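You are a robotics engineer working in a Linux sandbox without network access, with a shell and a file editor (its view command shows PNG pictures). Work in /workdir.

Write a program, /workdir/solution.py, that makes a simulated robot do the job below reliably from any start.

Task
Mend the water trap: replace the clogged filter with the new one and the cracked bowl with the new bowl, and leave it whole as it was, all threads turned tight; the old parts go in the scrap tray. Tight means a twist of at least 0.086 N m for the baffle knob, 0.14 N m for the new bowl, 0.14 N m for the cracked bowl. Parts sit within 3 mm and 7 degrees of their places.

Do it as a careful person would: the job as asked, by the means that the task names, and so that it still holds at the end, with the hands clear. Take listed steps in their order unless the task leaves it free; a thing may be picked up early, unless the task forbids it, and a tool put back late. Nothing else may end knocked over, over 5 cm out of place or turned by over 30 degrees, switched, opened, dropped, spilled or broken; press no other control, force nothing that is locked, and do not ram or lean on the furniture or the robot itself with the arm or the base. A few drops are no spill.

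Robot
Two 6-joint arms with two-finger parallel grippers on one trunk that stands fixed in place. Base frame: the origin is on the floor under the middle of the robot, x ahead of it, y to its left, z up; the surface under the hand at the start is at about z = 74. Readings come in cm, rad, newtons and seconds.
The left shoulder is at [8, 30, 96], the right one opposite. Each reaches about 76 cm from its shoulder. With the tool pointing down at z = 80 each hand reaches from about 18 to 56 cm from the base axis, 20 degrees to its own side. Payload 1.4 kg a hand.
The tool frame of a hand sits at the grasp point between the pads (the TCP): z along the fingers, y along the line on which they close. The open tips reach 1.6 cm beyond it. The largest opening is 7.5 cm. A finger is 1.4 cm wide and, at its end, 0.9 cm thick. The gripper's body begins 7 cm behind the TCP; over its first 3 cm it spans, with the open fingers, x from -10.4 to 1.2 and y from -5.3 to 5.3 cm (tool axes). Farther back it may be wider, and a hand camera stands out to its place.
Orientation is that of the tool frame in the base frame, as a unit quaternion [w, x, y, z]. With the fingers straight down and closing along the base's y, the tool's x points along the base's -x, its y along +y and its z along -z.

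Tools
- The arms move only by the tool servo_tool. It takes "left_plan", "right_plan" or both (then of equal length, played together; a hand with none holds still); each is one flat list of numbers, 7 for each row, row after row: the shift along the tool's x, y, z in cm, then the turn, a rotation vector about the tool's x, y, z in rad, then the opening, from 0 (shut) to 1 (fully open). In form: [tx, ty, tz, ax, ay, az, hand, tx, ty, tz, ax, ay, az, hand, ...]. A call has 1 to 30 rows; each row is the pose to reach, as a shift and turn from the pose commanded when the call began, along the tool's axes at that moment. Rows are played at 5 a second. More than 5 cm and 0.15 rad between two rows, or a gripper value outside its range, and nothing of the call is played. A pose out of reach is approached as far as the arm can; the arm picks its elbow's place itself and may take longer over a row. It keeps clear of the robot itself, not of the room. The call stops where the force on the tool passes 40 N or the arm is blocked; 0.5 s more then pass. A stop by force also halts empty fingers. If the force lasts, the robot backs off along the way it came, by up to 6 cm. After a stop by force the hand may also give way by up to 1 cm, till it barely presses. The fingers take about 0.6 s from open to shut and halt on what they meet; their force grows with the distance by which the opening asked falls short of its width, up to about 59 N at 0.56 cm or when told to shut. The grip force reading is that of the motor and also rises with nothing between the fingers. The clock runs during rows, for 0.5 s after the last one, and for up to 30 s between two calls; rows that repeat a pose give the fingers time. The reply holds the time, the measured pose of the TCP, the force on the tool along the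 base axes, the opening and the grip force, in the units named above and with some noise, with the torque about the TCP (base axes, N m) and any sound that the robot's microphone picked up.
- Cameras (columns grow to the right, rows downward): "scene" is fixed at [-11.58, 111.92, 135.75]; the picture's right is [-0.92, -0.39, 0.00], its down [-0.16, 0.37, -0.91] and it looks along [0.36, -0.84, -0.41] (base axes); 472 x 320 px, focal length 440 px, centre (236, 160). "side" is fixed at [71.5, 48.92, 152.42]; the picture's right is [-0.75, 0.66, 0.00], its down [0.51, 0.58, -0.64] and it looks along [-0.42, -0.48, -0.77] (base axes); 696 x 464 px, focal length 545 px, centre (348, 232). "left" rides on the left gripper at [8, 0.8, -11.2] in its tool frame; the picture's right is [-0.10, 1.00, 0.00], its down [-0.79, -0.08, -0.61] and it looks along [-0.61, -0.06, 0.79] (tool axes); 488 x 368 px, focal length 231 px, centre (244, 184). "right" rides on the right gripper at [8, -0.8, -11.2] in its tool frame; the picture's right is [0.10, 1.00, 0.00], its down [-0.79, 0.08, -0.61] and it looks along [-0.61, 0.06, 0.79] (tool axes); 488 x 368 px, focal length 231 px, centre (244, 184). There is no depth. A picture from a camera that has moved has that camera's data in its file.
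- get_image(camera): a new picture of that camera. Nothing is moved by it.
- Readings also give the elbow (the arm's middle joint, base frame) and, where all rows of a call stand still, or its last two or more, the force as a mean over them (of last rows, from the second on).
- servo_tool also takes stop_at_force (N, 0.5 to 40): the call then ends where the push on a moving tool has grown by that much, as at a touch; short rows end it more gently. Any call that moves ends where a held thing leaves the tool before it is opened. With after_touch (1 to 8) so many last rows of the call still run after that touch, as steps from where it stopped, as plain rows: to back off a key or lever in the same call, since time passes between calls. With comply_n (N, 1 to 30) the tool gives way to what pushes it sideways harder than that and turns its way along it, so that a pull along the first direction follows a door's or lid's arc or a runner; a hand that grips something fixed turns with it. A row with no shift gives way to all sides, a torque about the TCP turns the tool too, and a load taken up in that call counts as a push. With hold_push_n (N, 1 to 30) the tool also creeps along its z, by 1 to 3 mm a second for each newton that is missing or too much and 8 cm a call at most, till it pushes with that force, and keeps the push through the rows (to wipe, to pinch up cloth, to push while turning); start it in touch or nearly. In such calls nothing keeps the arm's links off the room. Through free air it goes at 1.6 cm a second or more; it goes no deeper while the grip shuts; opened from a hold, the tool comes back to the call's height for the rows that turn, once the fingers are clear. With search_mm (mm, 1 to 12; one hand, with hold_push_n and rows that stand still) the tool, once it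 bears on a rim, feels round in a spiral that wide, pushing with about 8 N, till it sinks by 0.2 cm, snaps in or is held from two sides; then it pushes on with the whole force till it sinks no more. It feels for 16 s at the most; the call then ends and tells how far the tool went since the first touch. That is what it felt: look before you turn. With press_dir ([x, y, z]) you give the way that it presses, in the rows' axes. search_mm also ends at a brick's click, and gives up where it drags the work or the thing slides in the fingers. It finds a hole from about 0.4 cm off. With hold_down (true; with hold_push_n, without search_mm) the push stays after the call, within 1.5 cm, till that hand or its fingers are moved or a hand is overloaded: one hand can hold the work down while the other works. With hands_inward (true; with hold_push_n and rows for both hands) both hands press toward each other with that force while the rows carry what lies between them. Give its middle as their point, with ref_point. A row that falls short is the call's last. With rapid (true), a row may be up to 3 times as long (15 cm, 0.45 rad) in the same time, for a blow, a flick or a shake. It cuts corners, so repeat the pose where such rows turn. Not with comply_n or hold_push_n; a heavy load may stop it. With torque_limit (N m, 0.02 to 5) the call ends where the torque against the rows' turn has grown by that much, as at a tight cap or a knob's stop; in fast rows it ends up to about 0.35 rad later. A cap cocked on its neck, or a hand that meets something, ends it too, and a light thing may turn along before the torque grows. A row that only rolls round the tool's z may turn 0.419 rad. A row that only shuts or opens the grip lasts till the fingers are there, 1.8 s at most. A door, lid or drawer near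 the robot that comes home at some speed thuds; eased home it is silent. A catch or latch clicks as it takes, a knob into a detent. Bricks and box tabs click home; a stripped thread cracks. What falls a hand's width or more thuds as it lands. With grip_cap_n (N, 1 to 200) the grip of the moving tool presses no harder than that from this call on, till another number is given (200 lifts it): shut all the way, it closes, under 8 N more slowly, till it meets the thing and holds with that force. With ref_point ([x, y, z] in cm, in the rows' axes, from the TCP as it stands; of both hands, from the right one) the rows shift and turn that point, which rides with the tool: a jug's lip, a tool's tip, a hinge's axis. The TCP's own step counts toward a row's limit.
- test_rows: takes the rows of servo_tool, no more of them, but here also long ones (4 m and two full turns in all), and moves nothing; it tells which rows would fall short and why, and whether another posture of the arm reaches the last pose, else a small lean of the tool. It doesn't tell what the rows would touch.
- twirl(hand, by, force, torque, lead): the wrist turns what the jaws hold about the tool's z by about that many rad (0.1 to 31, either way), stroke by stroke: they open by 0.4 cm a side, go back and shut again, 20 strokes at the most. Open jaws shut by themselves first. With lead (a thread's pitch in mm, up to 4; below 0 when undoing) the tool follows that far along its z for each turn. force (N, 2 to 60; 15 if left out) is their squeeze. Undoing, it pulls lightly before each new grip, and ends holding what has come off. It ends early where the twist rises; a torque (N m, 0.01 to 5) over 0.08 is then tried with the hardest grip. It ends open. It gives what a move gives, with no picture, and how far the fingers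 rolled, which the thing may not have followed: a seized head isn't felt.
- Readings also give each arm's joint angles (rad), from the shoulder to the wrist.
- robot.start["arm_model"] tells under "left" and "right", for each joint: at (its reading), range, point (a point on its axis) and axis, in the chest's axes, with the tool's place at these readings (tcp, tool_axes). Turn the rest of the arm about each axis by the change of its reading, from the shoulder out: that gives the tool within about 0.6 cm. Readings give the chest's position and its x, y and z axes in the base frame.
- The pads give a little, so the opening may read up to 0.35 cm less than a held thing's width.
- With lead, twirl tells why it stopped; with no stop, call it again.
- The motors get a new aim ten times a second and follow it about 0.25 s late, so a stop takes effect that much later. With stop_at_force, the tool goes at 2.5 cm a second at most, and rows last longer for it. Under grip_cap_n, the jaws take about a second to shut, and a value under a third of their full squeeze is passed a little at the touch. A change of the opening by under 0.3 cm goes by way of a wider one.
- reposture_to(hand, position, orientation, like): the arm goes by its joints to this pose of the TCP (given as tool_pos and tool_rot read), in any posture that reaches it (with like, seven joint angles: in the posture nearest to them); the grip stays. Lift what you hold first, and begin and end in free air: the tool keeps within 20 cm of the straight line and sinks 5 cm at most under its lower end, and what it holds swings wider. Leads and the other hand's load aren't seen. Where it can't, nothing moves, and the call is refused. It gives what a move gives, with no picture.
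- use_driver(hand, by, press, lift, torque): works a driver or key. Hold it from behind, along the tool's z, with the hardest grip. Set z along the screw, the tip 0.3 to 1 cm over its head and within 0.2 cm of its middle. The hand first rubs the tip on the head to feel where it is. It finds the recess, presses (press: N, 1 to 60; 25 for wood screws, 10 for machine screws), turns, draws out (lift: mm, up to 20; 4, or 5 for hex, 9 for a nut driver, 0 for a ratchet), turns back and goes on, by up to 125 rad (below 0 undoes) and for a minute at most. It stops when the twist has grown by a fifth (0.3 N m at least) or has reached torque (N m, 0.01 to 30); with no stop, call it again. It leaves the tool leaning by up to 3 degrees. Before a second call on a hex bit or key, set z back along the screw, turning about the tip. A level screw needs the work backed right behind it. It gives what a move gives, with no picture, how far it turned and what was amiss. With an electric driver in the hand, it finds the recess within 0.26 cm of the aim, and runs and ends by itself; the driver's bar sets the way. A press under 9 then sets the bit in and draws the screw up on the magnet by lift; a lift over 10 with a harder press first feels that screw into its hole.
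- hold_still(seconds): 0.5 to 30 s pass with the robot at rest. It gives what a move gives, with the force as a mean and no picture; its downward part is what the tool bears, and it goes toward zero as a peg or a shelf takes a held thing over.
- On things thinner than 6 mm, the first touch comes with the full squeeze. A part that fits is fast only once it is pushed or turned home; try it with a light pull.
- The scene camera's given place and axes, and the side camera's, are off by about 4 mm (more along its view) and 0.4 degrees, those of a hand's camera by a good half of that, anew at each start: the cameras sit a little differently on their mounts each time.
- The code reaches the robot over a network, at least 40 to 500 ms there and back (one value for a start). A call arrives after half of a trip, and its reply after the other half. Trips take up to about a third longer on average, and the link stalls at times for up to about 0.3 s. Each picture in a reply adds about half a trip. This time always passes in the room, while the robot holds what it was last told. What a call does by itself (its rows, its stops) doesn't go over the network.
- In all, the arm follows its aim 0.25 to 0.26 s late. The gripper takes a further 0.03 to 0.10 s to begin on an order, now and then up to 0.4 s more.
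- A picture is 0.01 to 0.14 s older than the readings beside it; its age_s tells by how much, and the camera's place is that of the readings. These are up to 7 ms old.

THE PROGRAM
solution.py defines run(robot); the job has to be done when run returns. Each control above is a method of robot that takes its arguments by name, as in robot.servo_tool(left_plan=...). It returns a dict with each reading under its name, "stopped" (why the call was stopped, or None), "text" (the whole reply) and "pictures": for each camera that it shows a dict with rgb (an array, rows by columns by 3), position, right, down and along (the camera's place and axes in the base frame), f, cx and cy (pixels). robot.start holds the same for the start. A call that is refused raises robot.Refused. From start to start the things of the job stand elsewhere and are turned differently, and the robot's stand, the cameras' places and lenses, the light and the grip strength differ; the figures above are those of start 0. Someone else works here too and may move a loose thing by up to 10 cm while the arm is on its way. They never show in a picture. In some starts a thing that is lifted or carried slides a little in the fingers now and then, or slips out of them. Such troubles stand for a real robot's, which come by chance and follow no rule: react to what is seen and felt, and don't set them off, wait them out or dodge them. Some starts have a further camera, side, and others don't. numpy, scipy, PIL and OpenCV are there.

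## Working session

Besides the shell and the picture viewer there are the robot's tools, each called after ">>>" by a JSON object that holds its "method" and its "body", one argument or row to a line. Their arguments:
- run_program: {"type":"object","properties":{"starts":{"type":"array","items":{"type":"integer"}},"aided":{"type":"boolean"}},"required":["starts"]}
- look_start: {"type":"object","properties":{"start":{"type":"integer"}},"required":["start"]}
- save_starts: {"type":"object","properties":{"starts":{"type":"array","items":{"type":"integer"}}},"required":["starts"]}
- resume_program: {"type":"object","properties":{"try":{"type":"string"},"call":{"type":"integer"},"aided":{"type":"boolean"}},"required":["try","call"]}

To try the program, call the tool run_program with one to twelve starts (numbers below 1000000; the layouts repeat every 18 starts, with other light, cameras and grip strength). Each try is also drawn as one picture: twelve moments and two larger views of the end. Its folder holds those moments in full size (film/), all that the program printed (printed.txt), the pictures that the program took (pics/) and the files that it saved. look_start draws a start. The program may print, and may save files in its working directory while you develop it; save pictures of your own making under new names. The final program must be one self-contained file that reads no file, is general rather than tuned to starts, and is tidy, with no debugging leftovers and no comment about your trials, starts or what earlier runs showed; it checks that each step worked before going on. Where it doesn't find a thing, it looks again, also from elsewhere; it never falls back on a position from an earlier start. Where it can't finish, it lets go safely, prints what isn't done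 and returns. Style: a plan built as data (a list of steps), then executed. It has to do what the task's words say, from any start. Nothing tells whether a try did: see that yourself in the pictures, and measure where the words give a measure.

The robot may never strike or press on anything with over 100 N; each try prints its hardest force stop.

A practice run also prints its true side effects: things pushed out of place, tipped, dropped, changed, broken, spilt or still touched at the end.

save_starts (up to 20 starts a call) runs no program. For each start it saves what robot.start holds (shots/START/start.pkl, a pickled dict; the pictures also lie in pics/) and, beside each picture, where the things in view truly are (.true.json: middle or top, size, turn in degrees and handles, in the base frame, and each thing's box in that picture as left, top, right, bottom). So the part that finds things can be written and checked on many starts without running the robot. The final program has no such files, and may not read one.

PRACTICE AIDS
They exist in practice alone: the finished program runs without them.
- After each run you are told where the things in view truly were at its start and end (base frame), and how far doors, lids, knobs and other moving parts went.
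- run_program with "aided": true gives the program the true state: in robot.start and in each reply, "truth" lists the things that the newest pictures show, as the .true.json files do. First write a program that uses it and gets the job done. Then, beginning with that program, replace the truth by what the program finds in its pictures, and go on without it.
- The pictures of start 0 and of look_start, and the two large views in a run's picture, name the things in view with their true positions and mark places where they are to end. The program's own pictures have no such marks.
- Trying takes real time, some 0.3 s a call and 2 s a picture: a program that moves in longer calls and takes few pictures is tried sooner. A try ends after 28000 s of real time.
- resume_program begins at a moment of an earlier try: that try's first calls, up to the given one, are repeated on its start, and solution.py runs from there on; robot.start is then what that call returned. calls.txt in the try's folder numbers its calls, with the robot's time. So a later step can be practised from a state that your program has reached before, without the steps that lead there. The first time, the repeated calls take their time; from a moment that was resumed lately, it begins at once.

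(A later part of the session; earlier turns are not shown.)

```bash
cd /workdir && cat src/10_base.py src/20_view.py src/30_arm.py
```

```text
"""Mends the water trap: new filter and new bowl on, old ones into the scrap tray.

Lengths are in cm. The world frame lies at the middle of the repair board's top face, square with its
grid. The grid gives the true pose of each hand camera, which corrects the arms' readings as they go.
"""
import functools
import itertools
from dataclasses import dataclass

import cv2
import numpy as np
from scipy import ndimage as ndi
from scipy.linalg import block_diag
from scipy.optimize import least_squares
from scipy.spatial.transform import Rotation

EX, EY, EZ = np.eye(3)
DOWN = np.diag([-1.0, 1.0, -1.0])


class Trouble(Exception):
    """A step did not work; back tells how many steps before it have to be done again."""

    def __init__(self, words, back=0):
        super().__init__(words)
        self.back = back


# ---------------------------------------------------------------- geometry

def skew(a):
    return np.array([[0.0, -a[2], a[1]], [a[2], 0.0, -a[0]], [-a[1], a[0], 0.0]])


def turn(w):
    """Rotation matrix of a rotation vector."""
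    return cv2.Rodrigues(np.asarray(w, float))[0]


def turn_of(R):
    """Rotation vector of a rotation matrix."""
    return Rotation.from_matrix(R).as_rotvec()


def squared_up(M):
    u, _, vt = np.linalg.svd(np.asarray(M, float))
    return u @ vt


def unit(v):
    v = np.asarray(v, float)
    return v / np.maximum(np.linalg.norm(v, axis=-1, keepdims=True), 1e-12)


def norm(v):
    return float(np.linalg.norm(v))


def heading(angle):
    return np.array([np.cos(angle), np.sin(angle), 0.0])


def wrap(angle):
    return (angle + np.pi) % (2 * np.pi) - np.pi


def ramp(x, zero, one):
    return np.clip((x - zero) / (one - zero), 0.0, 1.0)


def at_height(p, z):
    return np.array([p[0], p[1], z], float)


def angle_between(a, b):
    return float(np.arccos(np.clip(unit(a) @ unit(b), -1.0, 1.0)))


def swing(a, b):
    """The shortest rotation that takes direction a to direction b."""
    return turn(unit(np.cross(a, b)) * angle_between(a, b))


def transposed(M):
    return np.swapaxes(M, -1, -2)


@dataclass
class Pose:
    """A place and an orientation, or a batch of them."""
    p: np.ndarray
    R: np.ndarray

    def __matmul__(self, other):
        return Pose(self.p + (self.R @ other.p[..., None])[..., 0], self.R @ other.R)

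    def __getitem__(self, k):
        return Pose(self.p[k], self.R[k])

    def inverse(self):
        return Pose(-(transposed(self.R) @ self.p[..., None])[..., 0], transposed(self.R))

    def place(self, points):
        return (self.p if self.p.ndim == 1 else self.p[:, None]) + np.asarray(points, float) @ transposed(self.R)

    def local(self, points):
        return (np.asarray(points, float) - self.p) @ self.R

    def moved(self, shift):
        return Pose(self.p + shift, self.R)

    def nudged(self, d):
        """Shifted by d[:3] and turned about its own origin by d[3:], in the outer frame's axes."""
        return Pose(self.p + d[:3], turn(d[3:]) @ self.R)

    def gap_to(self, other):
        return np.concatenate([other.p - self.p, turn_of(other.R @ transposed(self.R))], -1)

    @property
    def axis(self):
        return self.R[..., 2]


def batch(poses):
    return Pose(np.array([pose.p for pose in poses]), np.array([pose.R for pose in poses]))


def turned(w):
    return Pose(np.zeros(3), turn(w))


def along(foot, axis=EZ):
    """A frame at foot with z along the axis and y level."""
    bearing = np.arctan2(axis[1], axis[0])
    return Pose(np.asarray(foot, float), turn(EZ * bearing) @ turn(EY * angle_between(axis, EZ)))


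def hand_pose(p, yaw, lean=0.0):
    """Fingers down at p with the camera looking towards yaw; a positive lean brings the camera over p."""
    return Pose(np.asarray(p, float), turn(EZ * yaw) @ turn(EY * lean) @ DOWN)


def yaw_of(tool):
    return np.arctan2(-tool.R[..., 0, 1], tool.R[..., 1, 1])


# ---------------------------------------------------------------- pictures

# Outline of the open fingers in the left hand's tool frame, each line from the tip back, with the
# side on which the background lies. The right hand is the mirror image.
FINGER_LINES = [
    (1, [[0.44, -3.75, 1.34], [-0.15, -3.75, 1.42], [-0.81, -3.75, 1.01], [-1.66, -3.75, -0.04],
         [-2.62, -3.75, -1.47], [-3.50, -3.75, -2.80]]),
    (-1, [[0.5, -4.136, 1.44], [0.5, -4.319, 0.45], [0.5, -4.477, -0.54], [0.5, -4.748, -1.52],
          [0.5, -5.258, -2.68], [0.5, -5.837, -4.09]]),
    (-1, [[0.25, 3.75, 1.50], [-0.35, 3.75, 1.59], [-1.03, 3.75, 1.04], [-1.87, 3.75, 0.02],
          [-2.72, 3.75, -1.49], [-3.52, 3.75, -2.85]]),
    (1, [[0.5, 4.080, 1.26], [0.5, 4.271, 0.23], [0.5, 4.434, -0.80], [0.5, 4.740, -1.71],
         [0.5, 5.245, -2.87], [0.5, 5.764, -4.12]]),
]
FINGER_HULL = np.array([[0.55, 0.0, 1.55], [-0.7, 0.0, 1.6], [0.55, 0.45, 1.5], [0.55, 1.05, -1.7],
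                        [0.55, 2.7, -5.6], [0.55, 2.9, -7.2], [-5.5, 0.0, -6.0], [0.55, 0.0, -7.2]])
BODY_HULL = np.array([[x, y, z] for x in (-10.4, 1.3) for y in (-5.3, 5.3) for z in (-6.6, -9.5)])
CAMERA_MOUNT = Pose(np.array([7.959, 0.777, -11.273]), turn([-0.4960, -0.5470, 1.6010]))
FULL_OPENING = 7.5


class View:
    """One picture, with the camera's pose in the world and what the own gripper hides."""

    def __init__(self, picture):
        self.rgb = np.asarray(picture["rgb"])[..., :3].astype(np.float32)
        self.grey = self.rgb.mean(2)
        self.f = picture["f"]
        self.centre = np.array([picture["cx"], picture["cy"]], float)
        axes = np.array([picture["right"], picture["down"], picture["along"]], float).T
        self.told = Pose(np.array(picture["position"], float), squared_up(axes))
        self.pose = self.told
        self.hidden = np.zeros(self.grey.shape, np.uint8)
        self.tool = self.on_grid = self.opening = None
        self.fixed = False

    def pixels(self, points, pose=None):
        y = (pose or self.pose).local(points)
        return self.centre + self.f * y[..., :2] / np.maximum(y[..., 2:], 0.5)

    def rays(self, uv):
        uv = np.asarray(uv, float)
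        return np.concatenate([(uv - self.centre) / self.f, np.ones(uv.shape[:-1] + (1,))], -1)

    def on_level(self, uv, z, pose=None):
        pose = pose or self.pose
        d = self.rays(uv) @ pose.R.T
        return pose.p + d * ((z - pose.p[2]) / np.minimum(d[..., 2:], -1e-3))

    def sample(self, image, uv):
        at = [uv[..., 1] - 0.5, uv[..., 0] - 0.5]
        if image.ndim == 2:
            return ndi.map_coordinates(image, at, order=1, mode="nearest")
        return np.stack([ndi.map_coordinates(image[..., k], at, order=1, mode="nearest")
                         for k in range(image.shape[2])], -1)

    def pick(self, image, uv, *layer):
        rows, cols = image.shape[:2]
        return image[(np.clip(uv[..., 1].astype(int), 0, rows - 1), np.clip(uv[..., 0].astype(int), 0, cols - 1), *layer)]

    def frames(self, uv):
        return np.all((uv >= 2) & (uv < np.array(self.grey.shape[::-1]) - 2), -1)

    def shows(self, uv):
        return self.frames(uv) & (self.pick(self.hidden, uv) == 0)

    def hide(self, points, pose=None):
        uv = np.clip(self.pixels(points, pose), -3000, 3000)
        cv2.fillConvexPoly(self.hidden, cv2.convexHull(np.round(uv - 0.5).astype(np.int32)), 1)

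    def hide_gripper(self, mount, opening):
        self.opening = opening
        for side in (1, -1):
            self.hide((FINGER_HULL + EY * opening / 2) * [1, side, 1], mount)
        self.hide(BODY_HULL, mount)
        self.hidden = cv2.dilate(self.hidden, np.ones((3, 3), np.uint8))

    def edges(self, image, uv, normals, reach, rising):
        """Offset along each normal to the strongest edge, and its strength.

        rising is +1 where the image grows along the normal, -1 where it falls and 0 for either.
        """
        steps = np.arange(-reach - 1, reach + 1.01, 0.25)
        profile = self.sample(image, uv[:, None] + steps[None, :, None] * normals[:, None])
        slope = 4 * ndi.gaussian_filter1d(profile, 3, axis=1, order=1)[:, 4:-4]
        if slope.ndim == 3:
            slope = np.linalg.norm(slope, axis=2)
        else:
            sign = np.broadcast_to(rising, len(uv))[:, None]
            slope = np.where(sign == 0, np.abs(slope), slope * sign)
        k = np.clip(slope.argmax(1), 1, slope.shape[1] - 2)
        i = np.arange(len(k))
        a, b, c = slope[i, k - 1], slope[i, k], slope[i, k + 1]
        return -reach + 0.25 * (k + np.clip((a - c) / 2 / np.minimum(a - 2 * b + c, -1e-6), -1, 1)), b


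def nominal_mount(side):
    flip = np.diag([1.0, side, 1.0])
    return Pose(flip @ CAMERA_MOUNT.p, flip @ CAMERA_MOUNT.R @ np.diag([side, 1.0, 1.0]))


def fit_mount(view, side):
    """The camera's true pose on the hand, from the outline of the open fingers, and the share that fits."""
    points, tangents, outward = [], [], []
    for sign, line in FINGER_LINES:
        line = np.array(line) * [1, side, 1]
        for a, b in zip(line, line[1:]):
            for t in (0.125, 0.375, 0.625, 0.875):
                points.append(a + t * (b - a))
                tangents.append(b - a)
                outward.append(sign * side)
    points, tangents, outward = np.array(points), np.array(tangents), np.array(outward)[:, None]
    mount, x = nominal_mount(side), np.zeros(6)
    for reach, scale in ((12, 2.0), (6, 1.0), (2, 0.3), (2, 0.3)):
        uv = view.pixels(points, mount.nudged(x))
        along = unit(view.pixels(points + 0.01 * tangents, mount.nudged(x)) - uv)
        normals = along[:, ::-1] * [1, -1] * outward
        image = np.log(view.grey + 10) if reach > 2 else view.grey
        found = uv + normals * view.edges(image, uv, normals, reach, 1)[0][:, None]

        def misfit(d):
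            off = ((view.pixels(points, mount.nudged(d)) - found) * normals).sum(1)
            return np.r_[off, d[:3] / 0.6, d[3:] / 0.012]

        fit = least_squares(misfit, x, loss="cauchy", f_scale=scale, x_scale=[1] * 3 + [0.05] * 3)
        x = fit.x
    return mount.nudged(x), float(np.mean(np.abs(fit.fun[:-6]) < 0.4))


# ---------------------------------------------------------------- the board's grid

BOARD_HALF = np.array([15.0, 20.0])
TABLE_Z = -1.0
GRID_PITCH = np.array([1.979, 1.985])
GRID_PHASE = np.array([0.99, 0.0])
GRID_LINES = (np.r_[GRID_PITCH[0] * (np.arange(14) - 6.5), 14.08],
              np.r_[-19.03, GRID_PITCH[1] * np.arange(-9, 10), 19.03])


class Grid:
    """The thin bright lines in a view, and the camera pose that lays them on the board's grid."""

    def __init__(self, view):
        self.view = view
        g = np.log(view.grey + 12)
        gx, gy, gxx, gyy, gxy = (ndi.gaussian_filter(g, 1.0, order=o)
                                 for o in ((0, 1), (1, 0), (0, 2), (2, 0), (1, 1)))
        split = np.hypot((gxx - gyy) / 2, gxy) + 1e-6
        ridge = split - (gxx + gyy) / 2
        weight = np.clip(ridge, 0, 0.05) ** 2
        a = ndi.gaussian_filter((gyy - gxx) / 2 / split * weight, 2.0)
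        b = ndi.gaussian_filter(-gxy / split * weight, 2.0)
        straight = np.hypot(a, b) > 0.7 * ndi.gaussian_filter(weight, 2.0)
        angle = 0.5 * np.arctan2(b, a)
        nx, ny = np.cos(angle), np.sin(angle)
        t = -(gx * nx + gy * ny) / np.minimum(gxx * nx * nx + 2 * gxy * nx * ny + gyy * ny * ny, -1e-6)
        keep = (ridge > 0.010) & straight & (np.abs(t * nx) <= 0.5) & (np.abs(t * ny) <= 0.5)
        rows, cols = np.nonzero(keep)
        normals = np.stack([nx[keep], ny[keep]], -1).astype(float)
        uv = np.stack([cols, rows], -1) + 0.5 + t[keep][:, None] * normals
        smooth = ndi.gaussian_filter(g, 0.7)
        even = np.abs(view.sample(smooth, uv + 2.8 * normals) - view.sample(smooth, uv - 2.8 * normals)) < 0.15
        colour = view.sample(view.rgb, uv)
        keep = even & view.shows(uv) & (colour[:, 0] - colour[:, 1] < 0.25 * (colour.mean(1) + 10))
        self.uv, self.normals = uv[keep], normals[keep]
        self.rays = view.rays(self.uv)

    def families(self, pose):
        """For each point the axis across its line, and how far the line's direction is off."""
        off = [np.abs((unit(v[:2] - self.rays[:, :2] * v[2]) * self.normals).sum(1)) for v in pose.R[:2]]
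        return (off[0] < off[1]).astype(int), np.minimum(*off)

    def lock(self, pose, pivot, span, step, rises):
        """Turns the camera about pivot till the lines repeat at the grid's pitch, and shifts it into phase."""
        family, off = self.families(pose)
        far = np.linalg.norm(self.view.on_level(self.uv, 0.0, pose) - pose.p, axis=1)
        chosen = np.nonzero((off < 0.3) & (far < 1.6 * pose.p[2]))[0]
        chosen = chosen[::max(1, len(chosen) // 400)]
        family = family[chosen]
        if min((family == 0).sum(), (family == 1).sum()) < 25:
            return pose, 0.0
        steps = np.radians(np.arange(-span, span + 0.01, step))
        turns = Rotation.from_rotvec(list(itertools.product(steps, repeat=3))).as_matrix()
        eyes = pivot + turns @ (pose.p - pivot)
        d = np.einsum("kij,nj->kni", turns, self.rays[chosen] @ pose.R.T)
        slope = np.where(family == 0, d[..., 0] / GRID_PITCH[0], d[..., 1] / GRID_PITCH[1]) / -d[..., 2]
        best = (-1.0,)
        for rise in rises:
            angle = (2 * np.pi * slope * (eyes[:, 2:] + rise)).astype(np.float32)
            wave = np.cos(angle) + 1j * np.sin(angle)
            sums = np.stack([wave[:, family == axis].sum(1) for axis in (0, 1)], 1)
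            k = np.abs(sums).sum(1).argmax()
            if np.abs(sums[k]).sum() > best[0]:
                best = (np.abs(sums[k]).sum(), eyes[k] + EZ * rise, turns[k], np.angle(sums[k]) / (2 * np.pi))
        power, eye, turned, phase = best
        shift = ((GRID_PHASE - eye[:2]) / GRID_PITCH - phase + 0.5) % 1 - 0.5
        return Pose(eye + np.r_[shift * GRID_PITCH, 0.0], turned @ pose.R), power / len(chosen)

    def refine(self, pose, endless=False):
        """Least-squares pose, its covariance, and the number of points that fit in the weaker family."""
        for scale in (1.0, 0.5, 0.3):
            ground = self.view.on_level(self.uv, 0.0, pose)
            family, off = self.families(pose)
            keep = off < 0.25
            foot = ground.copy()
            for axis, lines in enumerate(GRID_LINES):
                if endless:
                    lines = GRID_PHASE[axis] + GRID_PITCH[axis] * np.arange(-40, 41)
                nearest = lines[np.abs(ground[:, axis, None] - lines).argmin(1)]
                foot[:, axis] = np.where(family == axis, nearest, ground[:, axis])
                keep &= (ground[:, axis] > lines[0] - 0.4) & (ground[:, axis] < lines[-1] + 0.4)
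            if keep.sum() < 60:
                return pose, None, 0
            foot, rays, family = foot[keep], self.rays[keep], family[keep]
            along = np.where(family[:, None] == 0, EY, EX)

            def misfit(d):
                camera = pose.nudged(d)
                plane = np.cross(foot - camera.p, along) @ camera.R
< truncated lines 366-478 >
....., 3:, :]), weight_at)[..., 2]) / 40
        return self.x[self.OFFSET] + self.x[self.SAG] * load + self.x[self.PLAY] * way, load

    def shoulder(self):
        centre = self.chain.points[0]
        d = self.x[self.SHOULDER]
        R = turn(d[3:])
        return Pose(centre + d[:3] - R @ centre - self.board, R)

    def predict(self, q, way):
        """The tool's true pose in the world, and its derivative by the state."""
        bend, load = self.bend(q, way)
        tool, J = self.chain.forward(q + bend)
        frame = self.shoulder()
        J = np.vstack([frame.R @ J[:3], frame.R @ J[3:]])
        base = np.eye(6)
        base[:3, 3:] = -skew(frame.R @ (tool.p - self.chain.points[0]))
        tool = frame @ tool @ turned(self.x[self.TOOL])
        H = np.hstack([J, J * load, J * way, base, np.vstack([np.zeros((3, 3)), tool.R]), np.eye(6)])
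        return tool.nudged(self.x[self.LOCAL]), H

    def solve(self, goal, seed, way):
        """Motor readings at which the tool truly has this pose."""
        plain = goal.nudged(-self.x[self.LOCAL]) @ turned(-self.x[self.TOOL])
        true = self.chain.inverse(self.shoulder().inverse() @ plain, seed + self.x[self.OFFSET])
        return true - self.bend(true - self.x[self.OFFSET], way)[0]

    def travel(self, change):
        """Lets the local error fade as the posture changes."""
        keep = np.ones(33)
        keep[self.LOCAL] = np.exp(-norm(change) / 0.6 - 0.01)
        self.x *= keep
        self.P = self.P * np.outer(keep, keep)
        self.P[self.LOCAL, self.LOCAL] += np.diag(self.LOCAL_SPREAD ** 2 * (1 - keep[self.LOCAL] ** 2))

    def doubt(self, share):
        """Gives up a share of what was learnt."""
        self.P = self.P + share * np.diag(self.SPREAD ** 2)

    def spread(self, q, way):
        H = self.predict(q, way)[1]
        return H @ self.P @ H.T

    def learn(self, q, way, seen, covariance):
        prior = self.x.copy()
        for _ in range(3):
            tool, H = self.predict(q, way)
            gain = self.P @ H.T @ np.linalg.inv(H @ self.P @ H.T + covariance)
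            self.x = prior + gain @ (tool.gap_to(seen) + H @ (self.x - prior))
        self.P = self.P - gain @ H @ self.P
        self.P = (self.P + self.P.T) / 2


def eased(length, speed):
    """The share of a way that lies behind after each row, starting and ending gently."""
    for count in itertools.count(2):
        k = np.arange(count)
        steps = np.minimum(np.minimum(0.6 * (k + 0.7), 0.45 * (k[::-1] + 0.4)), 0.2 * speed)
        if steps.sum() >= length:
            return np.cumsum(steps) / steps.sum()


class Arm:
    """One arm, moved to true poses in the world with the friction of its joints allowed for."""

    def __init__(self, robot, name, board):
        self.robot, self.name = robot, name
        self.side = 1 if name == "left" else -1
        self.chain = Chain(robot.start, name)
        self.calibration = Calibration(self.chain, board)
        self.mount = nominal_mount(self.side)
        self.q = self.chain.zero.copy()
        self.way = np.zeros(6)
        self.read(robot.start)
        self.aim = self.q.copy()
        self.grip = 1.0
        self.stiff = np.zeros(6)
        self.unsure = np.zeros(6)
        self.anchored = False
        self.parked = False
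        self.stopped = None
        self.mat_colours = []

    def read(self, reply):
        self.reply = reply
        q = np.array(reply[self.name + "_joint angles"], float)[JOINTS]
        tool, J = self.chain.forward(q)
        gap = np.array(reply[self.name + "_tool_pos"]) - tool.p
        q += J[:3].T @ np.linalg.solve(J[:3] @ J[:3].T + 100 * np.eye(3), gap)
        self.calibration.travel(q - self.q)
        self.q = q
        self.width = reply[self.name + "_width"]

    @property
    def pose(self):
        return self.calibration.predict(self.q, self.way)[0]

    @property
    def shoulder(self):
        return self.calibration.shoulder().place(self.chain.points[0])

    @property
    def yaw(self):
        return yaw_of(self.pose)

    def bearing(self, point):
        """The direction from the shoulder to a point."""
        d = np.asarray(point) - self.shoulder
        return np.arctan2(d[..., 1], d[..., 0])

    def joints_for(self, goal):
        bearing = self.bearing(goal.place([[-4.4, 0.0, -18.0]])[..., 0, :])
        roll = wrap(yaw_of(goal) - bearing)
        seed = np.stack(np.broadcast_arrays(-self.side * bearing, 0.5, 1.5, 1.0, np.pi / 2, self.side * roll), -1)
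        return self.calibration.solve(goal, seed, np.zeros(6))

    def room(self, goal):
        return self.chain.room(self.joints_for(goal))

    def line(self, goals, speed, start=None):
        """Joint angles row by row along straight lines through the goals."""
        q = self.q if start is None else start
        way, least = self.way, min(self.chain.room(q) - 0.01, 0.0)
        poses = [self.calibration.predict(q, way)[0]] + list(goals)
        gaps = [a.gap_to(b) for a, b in zip(poses, poses[1:])]
        ends = np.r_[0.0, np.cumsum([max(norm(g[:3]), 20 * norm(g[3:]), 1e-4) for g in gaps])]
        path = []
        for s in eased(ends[-1], speed) * ends[-1]:
            k = min(np.searchsorted(ends, s) - 1, len(gaps) - 1)
            goal = poses[k].nudged(gaps[k] * (s - ends[k]) / (ends[k + 1] - ends[k]))
            near = self.calibration.solve(goal, q, way)
            if self.chain.room(near) < least:
                raise Trouble(f"the {self.name} arm does not reach {np.round(goal.p, 1)}")
            way = self.ways(near - q, way)
            q = self.calibration.solve(goal, near, way)
            path.append(q if np.isfinite(q).all() else near)
            q = path[-1]
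        return path

    def arch(self, end, lift, speed=16.0):
        """Joint angles row by row, straight to the end's but with the arm raised on the way."""
        change = end - self.q
        s = eased(norm(change * [40, 40, 30, 20, 20, 20]) + 60 * lift, speed)
        bump = np.sin(np.pi / 2 * np.minimum(np.minimum(s, 1 - s) / 0.3, 1.0))
        slow = s - lift / (lift + 0.1) * np.sin(2 * np.pi * s) / (2 * np.pi)
        return self.q + slow[:, None] * change - lift * bump[:, None] * np.eye(6)[1]

    def friction(self, q):
        """The middle and half the width of the band of aims within which each joint sticks."""
        load = abs(self.calibration.bend(q, 0.0)[1][1]) - 0.95
        return (q + 1e-3 * np.array([0.0, -3.3, -3.5 - 8 * load, 0.7 + 7 * load, 0.0, 0.0]),
                1e-3 * np.array([6.0 - 6 * load, 24.6 + 22.5 * load, 16.0, 12.5, 15.5, 14.5]))

    @staticmethod
    def ways(change, before):
        return np.clip(before + change / 0.002, -1, 1)

    def leads(self, path):
        """The aims that take the joints along a path: each is led by what its friction takes up."""
        q, (middle, slack) = self.q, self.friction(self.q)
        lead, aims = np.clip((self.aim - middle) / slack, -1, 1), []
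        for row in path:
            lead, q = self.ways(row - q, lead), row
            middle, slack = self.friction(q)
            aims.append(middle + slack * lead)
        return aims

    def play(self, aims, opening=None, rest=1, **options):
        """Sends the motors' aims as rows. False where the arm was stopped or fell short of them."""
        grip = self.grip if opening is None else float(np.clip(opening / FULL_OPENING, 0, 1))
        rows, last = [], self.aim
        for aim in aims:
            aim = np.clip(aim, self.chain.low + 0.03, self.chain.high - 0.015)
            gap = self.chain.forward(last)[0].gap_to(self.chain.forward(aim)[0])
            parts = int(max(norm(gap[:3]) / 4.5, norm(gap[3:]) / 0.142)) + 1
            rows += [last + (aim - last) * (k + 1) / parts for k in range(parts)]
            last = aim
        rows += [last] * rest
        for first in range(0, len(rows), 30):
            origin, plan, start = self.chain.forward(self.aim)[0].inverse(), [], self.q
            for aim in rows[first:first + 30]:
                step = origin @ self.chain.forward(aim)[0]
                plan += [*step.p, *turn_of(step.R), grip]
            self.read(self.robot.servo_tool(**{self.name + "_plan": [float(v) for v in plan]}, **options))
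            middle, slack = self.friction(self.q)
            pull = np.clip(1.5 * (aim - middle) / slack, -1, 1)
            self.way = np.where(np.abs(pull) == 1, pull, self.ways(self.q - start, self.way))
            self.aim, self.grip = aim, grip
            self.stopped = self.reply["stopped"]
            astray = (np.abs(aim - middle) - slack)[:5].max() > 0.06
            if astray and not self.stopped: LOG('ASTRAY', np.round(1000 * (aim - middle)), self.stopped)  # DEV
            if self.stopped or astray or "out of reach" in self.reply["text"]:
                self.settle()
                return False
        return True

    def settle(self):
        """Makes the pose at which the arm has come to rest the commanded one."""
        self.read(self.robot.hold_still(seconds=0.6))
        rest, (middle, slack) = self.q.copy(), self.friction(self.q)
        tool = self.chain.forward(rest)[0]
        x, y, z, w = Rotation.from_matrix(tool.R).as_quat().tolist()
        try:
            self.read(self.robot.reposture_to(hand=self.name, position=tool.p.tolist(), orientation=[w, x, y, z],
                                              like=self.reply[self.name + "_joint angles"]))
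            self.aim = rest
        except self.robot.Refused:
            LOG('REFUSED settle')  # DEV
            self.aim, self.unsure = rest if self.stopped else np.clip(self.aim, middle - slack, middle + slack), np.ones(6)

    def go(self, *goals, speed=12.0, **options):
        """Moves to the goals one after the other, in straight lines."""
        path = []
        for goal in goals:
            path += self.line([goal], speed, path[-1] if path else None)
        return self.follow(path, **options)

    def follow(self, path, **options):
        start, aims = self.q, self.leads(path)
        if not self.play(aims, **options):
            return False
        middle, slack = self.friction(path[-1])
        gain = self.unsure * (np.abs(aims[-1] - middle) > 0.99 * slack) * (np.abs(self.q - start) > 0.02)
        self.aim = self.aim + gain * np.clip(self.q - path[-1], -0.02, 0.02)
        self.unsure = self.unsure / (1 + gain)
        return True

    def glide(self, goals, speed=13.0, **options):
        """Moves through the goals without halting."""
        return self.play(self.leads(self.line(goals, speed)), **options)

    def relax(self, **options):
        """Takes the pull off all joints, so that friction holds them firmly."""
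        return self.play([self.friction(self.q)[0]], **options)

    def trim(self, shift, point):
        """Shifts a point of the tool sideways by the wrist alone, which moves more finely than the arm."""
        tool, H = self.calibration.predict(self.q, self.way)
        J = H[:3, 3:5] + np.cross(H[3:, 3:5].T, tool.R @ point).T
        change = np.zeros(6)
        change[3:5] = np.linalg.solve(J[:2], shift[:2])
        middle, slack = self.friction(self.q + change)
        pull = middle + np.sign(change) * (np.abs(change) > 0.0012) * (slack + self.stiff)
        before = self.q
        self.play([pull, pull, pull, middle], rest=0)
        short = (before + change - self.q) * np.sign(change)
        self.stiff = np.clip(self.stiff + 0.6 * np.clip(short, -0.004, 0.004) * (np.abs(change) > 0.0012), -0.006, 0.008)

    def dip_way(self, point):
        """Where a point of the tool goes for each cm that the shoulder alone lowers it."""
        tool, H = self.calibration.predict(self.q, self.way)
        way = H[:3, 1] + np.cross(H[3:, 1], tool.R @ point)
        return way / -way[2], -1 / way[2]

    def dip(self, depth, point):
        """Lowers the tool by the shoulder alone: along a known line, however the joint sticks and slips."""
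        change = self.dip_way(point)[1] * depth
        middle, slack = self.friction(self.q)
        joint = np.eye(6)[1]
        count = int(abs(depth) / 0.15) + 2
        return self.play([middle + joint * (np.sign(change) * slack[1] + change * (k + 1) / count) for k in range(count)])

    def jaws(self, opening, rest=3, **options):
        return self.play([], opening, rest, **options)

    def look(self):
        """A picture from the hand's camera, placed in the world by the board's grid where that shows."""
        view = View(self.robot.get_image(camera=self.name)["pictures"][self.name])
        view.hide_gripper(self.mount, self.width)
        q = self.chain.inverse(view.told @ nominal_mount(self.side).inverse(), self.q)
        if np.abs(q - self.q).max() < 0.02:
            self.q = q
        view.fixed = self.fix(view)
        view.tool = self.pose
        view.pose = view.tool @ self.mount
        if view.fixed:
            blurred = cv2.medianBlur(view.rgb.astype(np.uint8), 7)
            self.mat_colours.append(np.median(view.pick(blurred, view.on_grid), 0))
        KEEP(self, view)  # DEV
        return view

    def fix(self, view):
        grid, tool = Grid(view), self.pose
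        spread = self.calibration.spread(self.q, self.way)
        doubt = np.degrees(np.sqrt(np.diag(spread)[3:]).max())
        searches = [(9.0, 1.5, (-1.2, -0.6, 0.0, 0.6, 1.2))] if doubt > 1.5 else [
            (0.75, 0.75, (-0.3, 0.0, 0.3)), (3.0, 1.0, (-0.5, 0.0, 0.5))]
        for search in searches:
            camera, power = grid.lock(tool @ self.mount, tool.p, *search)
            if power < 0.45:
                continue
            camera, covariance, count = grid.refine(camera, endless=not self.anchored)
            squares = np.round(((camera @ self.mount.inverse()).p - tool.p)[:2] / GRID_PITCH)
            if squares.any():
                camera, covariance, count = grid.refine(camera.moved(-np.r_[squares * GRID_PITCH, 0.0]), not self.anchored)
            if count < (300 if doubt > 1.5 else 60):
                continue
            seen = camera @ self.mount.inverse()
            carry = np.eye(6)
            carry[:3, 3:] = -skew(seen.p - camera.p)
            covariance = carry @ covariance @ carry.T * ((1 if self.anchored else 6) + (150 / count) ** 2)
            covariance += np.diag([0.01] * 3 + [0.0005] * 3) ** 2
            gap = tool.gap_to(seen)
            surprise = gap @ np.linalg.solve(spread + covariance, gap)
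            LOG('fix', self.name, 'pw %.2f n %d surprise %.0f' % (power, count, surprise), np.round(gap[:3], 2), np.round(np.degrees(gap[3:]), 2))  # DEV
            if surprise < count / 6 or count > 300 and search is searches[-1] and np.abs(gap[:2]).max() < 1.0:
                if surprise > 60:
                    self.calibration.doubt(min(surprise / 2000, 1.0))
                self.calibration.learn(self.q, self.way, seen, covariance)
                return True
        LOG('no fix', self.name, 'pw %.2f' % power)  # DEV
        return False
```

```bash
cd /workdir && cp -r src old/src_ctx11a && sed -n 215,250p src/20_view.py && sed -n 1,85p src/30_arm.py
```

```text
            foot, rays, family = foot[keep], self.rays[keep], family[keep]
            along = np.where(family[:, None] == 0, EY, EX)

            def misfit(d):
                camera = pose.nudged(d)
                plane = np.cross(foot - camera.p, along) @ camera.R
                return (plane * rays).sum(1) / np.hypot(plane[:, 0], plane[:, 1]) * self.view.f

            fit = least_squares(misfit, np.zeros(6), loss="cauchy", f_scale=scale,
                                x_scale=[1] * 3 + [0.03] * 3, max_nfev=12)
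            pose = pose.nudged(fit.x)
        good = np.abs(fit.fun) < 0.5
        self.view.on_grid = self.uv[keep][good]
        covariance = np.linalg.inv(fit.jac.T @ fit.jac + 1e-6 * np.eye(6)) * 0.8 ** 2
        return pose, covariance, int(min((good & (family == 0)).sum(), (good & (family == 1)).sum()))


def board_offset(views, reach):
    """By how many whole squares of its grid the dark mat lies off the origin in these views."""
    cells = np.stack(np.meshgrid(np.arange(-70, 71), np.arange(-80, 81), indexing="ij"), -1)
    points = np.concatenate([(cells + 0.5) * GRID_PITCH / 4, np.zeros(cells.shape[:2] + (1,))], -1)
    votes, counts = np.zeros((2,) + cells.shape[:2])
    for view in views:
        mat = np.median(view.sample(ndi.grey_opening(view.grey, size=5), view.on_grid))
        uv = view.pixels(points)
        colour = view.sample(cv2.medianBlur(view.rgb.astype(np.uint8), 5).astype(np.float32), uv)
        grey = colour.mean(-1) + 1
        seen = view.shows(uv) & (np.linalg.norm(points - view.pose.p, axis=-1) < 1.8 * view.pose.p[2])
        seen &= (np.ptp(colour, axis=-1) < 0.4 * grey) & (grey > 0.55 * mat)
        votes += seen * np.clip(np.log(1.45 * mat / grey) / 0.25, -1, 1)
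        counts += seen
    votes /= np.maximum(counts, 1)
    shifts = [np.r_[k * GRID_PITCH, 0.0] for k in itertools.product(range(-reach, reach + 1), repeat=2)]
    scores = [votes[np.all(np.abs(points - shift)[..., :2] < BOARD_HALF - 0.3, -1)].sum() for shift in shifts]
    LOG('anchor', shifts[int(np.argmax(scores))], np.sort(scores)[-3:])  # DEV
    return shifts[int(np.argmax(scores))]

# ---------------------------------------------------------------- the arms

JOINTS = [0, 1, 3, 4, 5, 6]
STRAIGHT_ELBOW, STRETCHED_ELBOW = 0.24, 0.45
TRUNK_FRONT, TRUNK_TOP = 16.6, 95.0


class Chain:
    """Kinematics of one arm as its motors read it, in the base frame."""

    def __init__(self, start, name):
        model = start["arm_model"][name]
        chest = Pose(np.array(start["chest position"], float), np.array(start["chest axes"], float).T)
        self.zero = np.array(model["at"])[JOINTS]
        self.low, self.high = np.array(model["range"])[JOINTS].T
        self.low[2] = STRAIGHT_ELBOW
        self.points = chest.place(np.array(model["point"])[JOINTS])
        self.axes = unit(np.array(model["axis"])[JOINTS] @ chest.R.T)
        self.tool = chest @ Pose(np.array(model["tcp"], float), squared_up(np.array(model["tool_axes"]).T))

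    def forward(self, q):
        """The tool's pose and the Jacobian."""
        R, t = np.broadcast_to(np.eye(3), q.shape[:-1] + (3, 3)), np.zeros(3)
        axes, points = np.empty((2,) + q.shape + (3,))
        for j, K in enumerate(map(skew, self.axes)):
            angle = q[..., j, None, None] - self.zero[j]
            axes[..., j, :], points[..., j, :] = R @ self.axes[j], R @ self.points[j] + t
            R = R @ (np.eye(3) + np.sin(angle) * K + (1 - np.cos(angle)) * (K @ K))
            t = points[..., j, :] - R @ self.points[j]
        tool = Pose(R @ self.tool.p + t, R @ self.tool.R)
        return tool, transposed(np.concatenate([np.cross(axes, tool.p[..., None, :] - points), axes], -1))

    def inverse(self, goal, seed):
        """Joint angles for a pose, not a number where it is out of reach."""
        q = seed.copy()
        for _ in range(25):
            tool, J = self.forward(q)
            gap = tool.gap_to(goal)
            there = np.abs(gap * [1, 1, 1, 20, 20, 20]).max(-1, keepdims=True) < 2e-3
            if there.all():
                break
            step = np.linalg.solve(transposed(J) @ J + 1e-6 * np.eye(6), transposed(J) @ gap[..., None])[..., 0]
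            q = q + step / np.maximum(1.0, np.abs(step).max(-1, keepdims=True) / 0.5)
            q[..., 2] = np.maximum(q[..., 2], STRAIGHT_ELBOW + 0.03)
        return np.where(there, q, np.nan)

    def room(self, q):
        """How far the nearest joint is from its end, the arm from a stretch, or the hand from the trunk (rad; 1 cm counts 0.04)."""
        tool = self.forward(q)[0]
        body, camera = tool.place(BODY_HULL), tool.place([CAMERA_MOUNT.p * [1, 0, 1]])[..., 0, :]
        trunk = np.maximum(body[..., 0] - TRUNK_FRONT, body[..., 2] - TRUNK_TOP).min(-1)
        shoulder = np.linalg.norm((camera - self.points[0])[..., :2], axis=-1) - 11.5
        shoulder = np.maximum(shoulder, camera[..., 2] - TRUNK_TOP - 10.0)
        platform = np.maximum(camera[..., 0] - TRUNK_FRONT - 2.5, camera[..., 2] - TRUNK_TOP + 2.0)
        ends = (np.minimum(q - self.low, self.high - q) * [1, 1, 0.4, 1, 1, 1]).min(-1)
        ends = np.minimum(ends, 0.4 * (q[..., 2] - STRETCHED_ELBOW))
        return np.nan_to_num(np.minimum(ends, 0.04 * np.min([trunk, shoulder, platform], 0)), nan=-9.0)


class Calibration:
    """Kalman filter that learns where the tool truly is for given motor readings.

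    State: joint offsets, sag under gravity, play in the gears, the shoulder's pose, a turn of the
    tool frame, and an error that holds only near the present posture.
    """
    OFFSET, SAG, PLAY, SHOULDER, TOOL, LOCAL = (slice(0, 6), slice(6, 12), slice(12, 18), slice(18, 24),
                                                slice(24, 27), slice(27, 33))
    LOCAL_SPREAD = np.array([0.09] * 3 + [0.0025] * 3)
    SPREAD = np.r_[0.02, 0.02, 0.02, 0.05, 0.05, 0.05, 0.0, 0.015, 0.02, 0.03, 0.0, 0.0, [0.0012] * 6,
                   2.0, 2.0, 0.5, 0.012, 0.015, 0.03, [0.004] * 3, LOCAL_SPREAD]

    def __init__(self, chain, board):
        self.chain, self.board = chain, np.array(board, float)
        self.x = np.zeros(33)
        self.x[self.PLAY] = [-0.0028, -0.0008, 0.0, -0.001, -0.0015, -0.0015]
        self.P = np.diag(self.SPREAD ** 2)

    def bend(self, q, way):
        """What the joints truly have beyond their readings, and the load that each bears."""
        tool, J = self.chain.forward(q)
        weight_at = (tool.R @ [-4.4, 0.0, -14.0])[..., None, :]
        load = (J[..., 2, :] + np.cross(transposed(J[..., 3:, :]), weight_at)[..., 2]) / 40
        return self.x[self.OFFSET] + self.x[self.SAG] * load + self.x[self.PLAY] * way, load
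```

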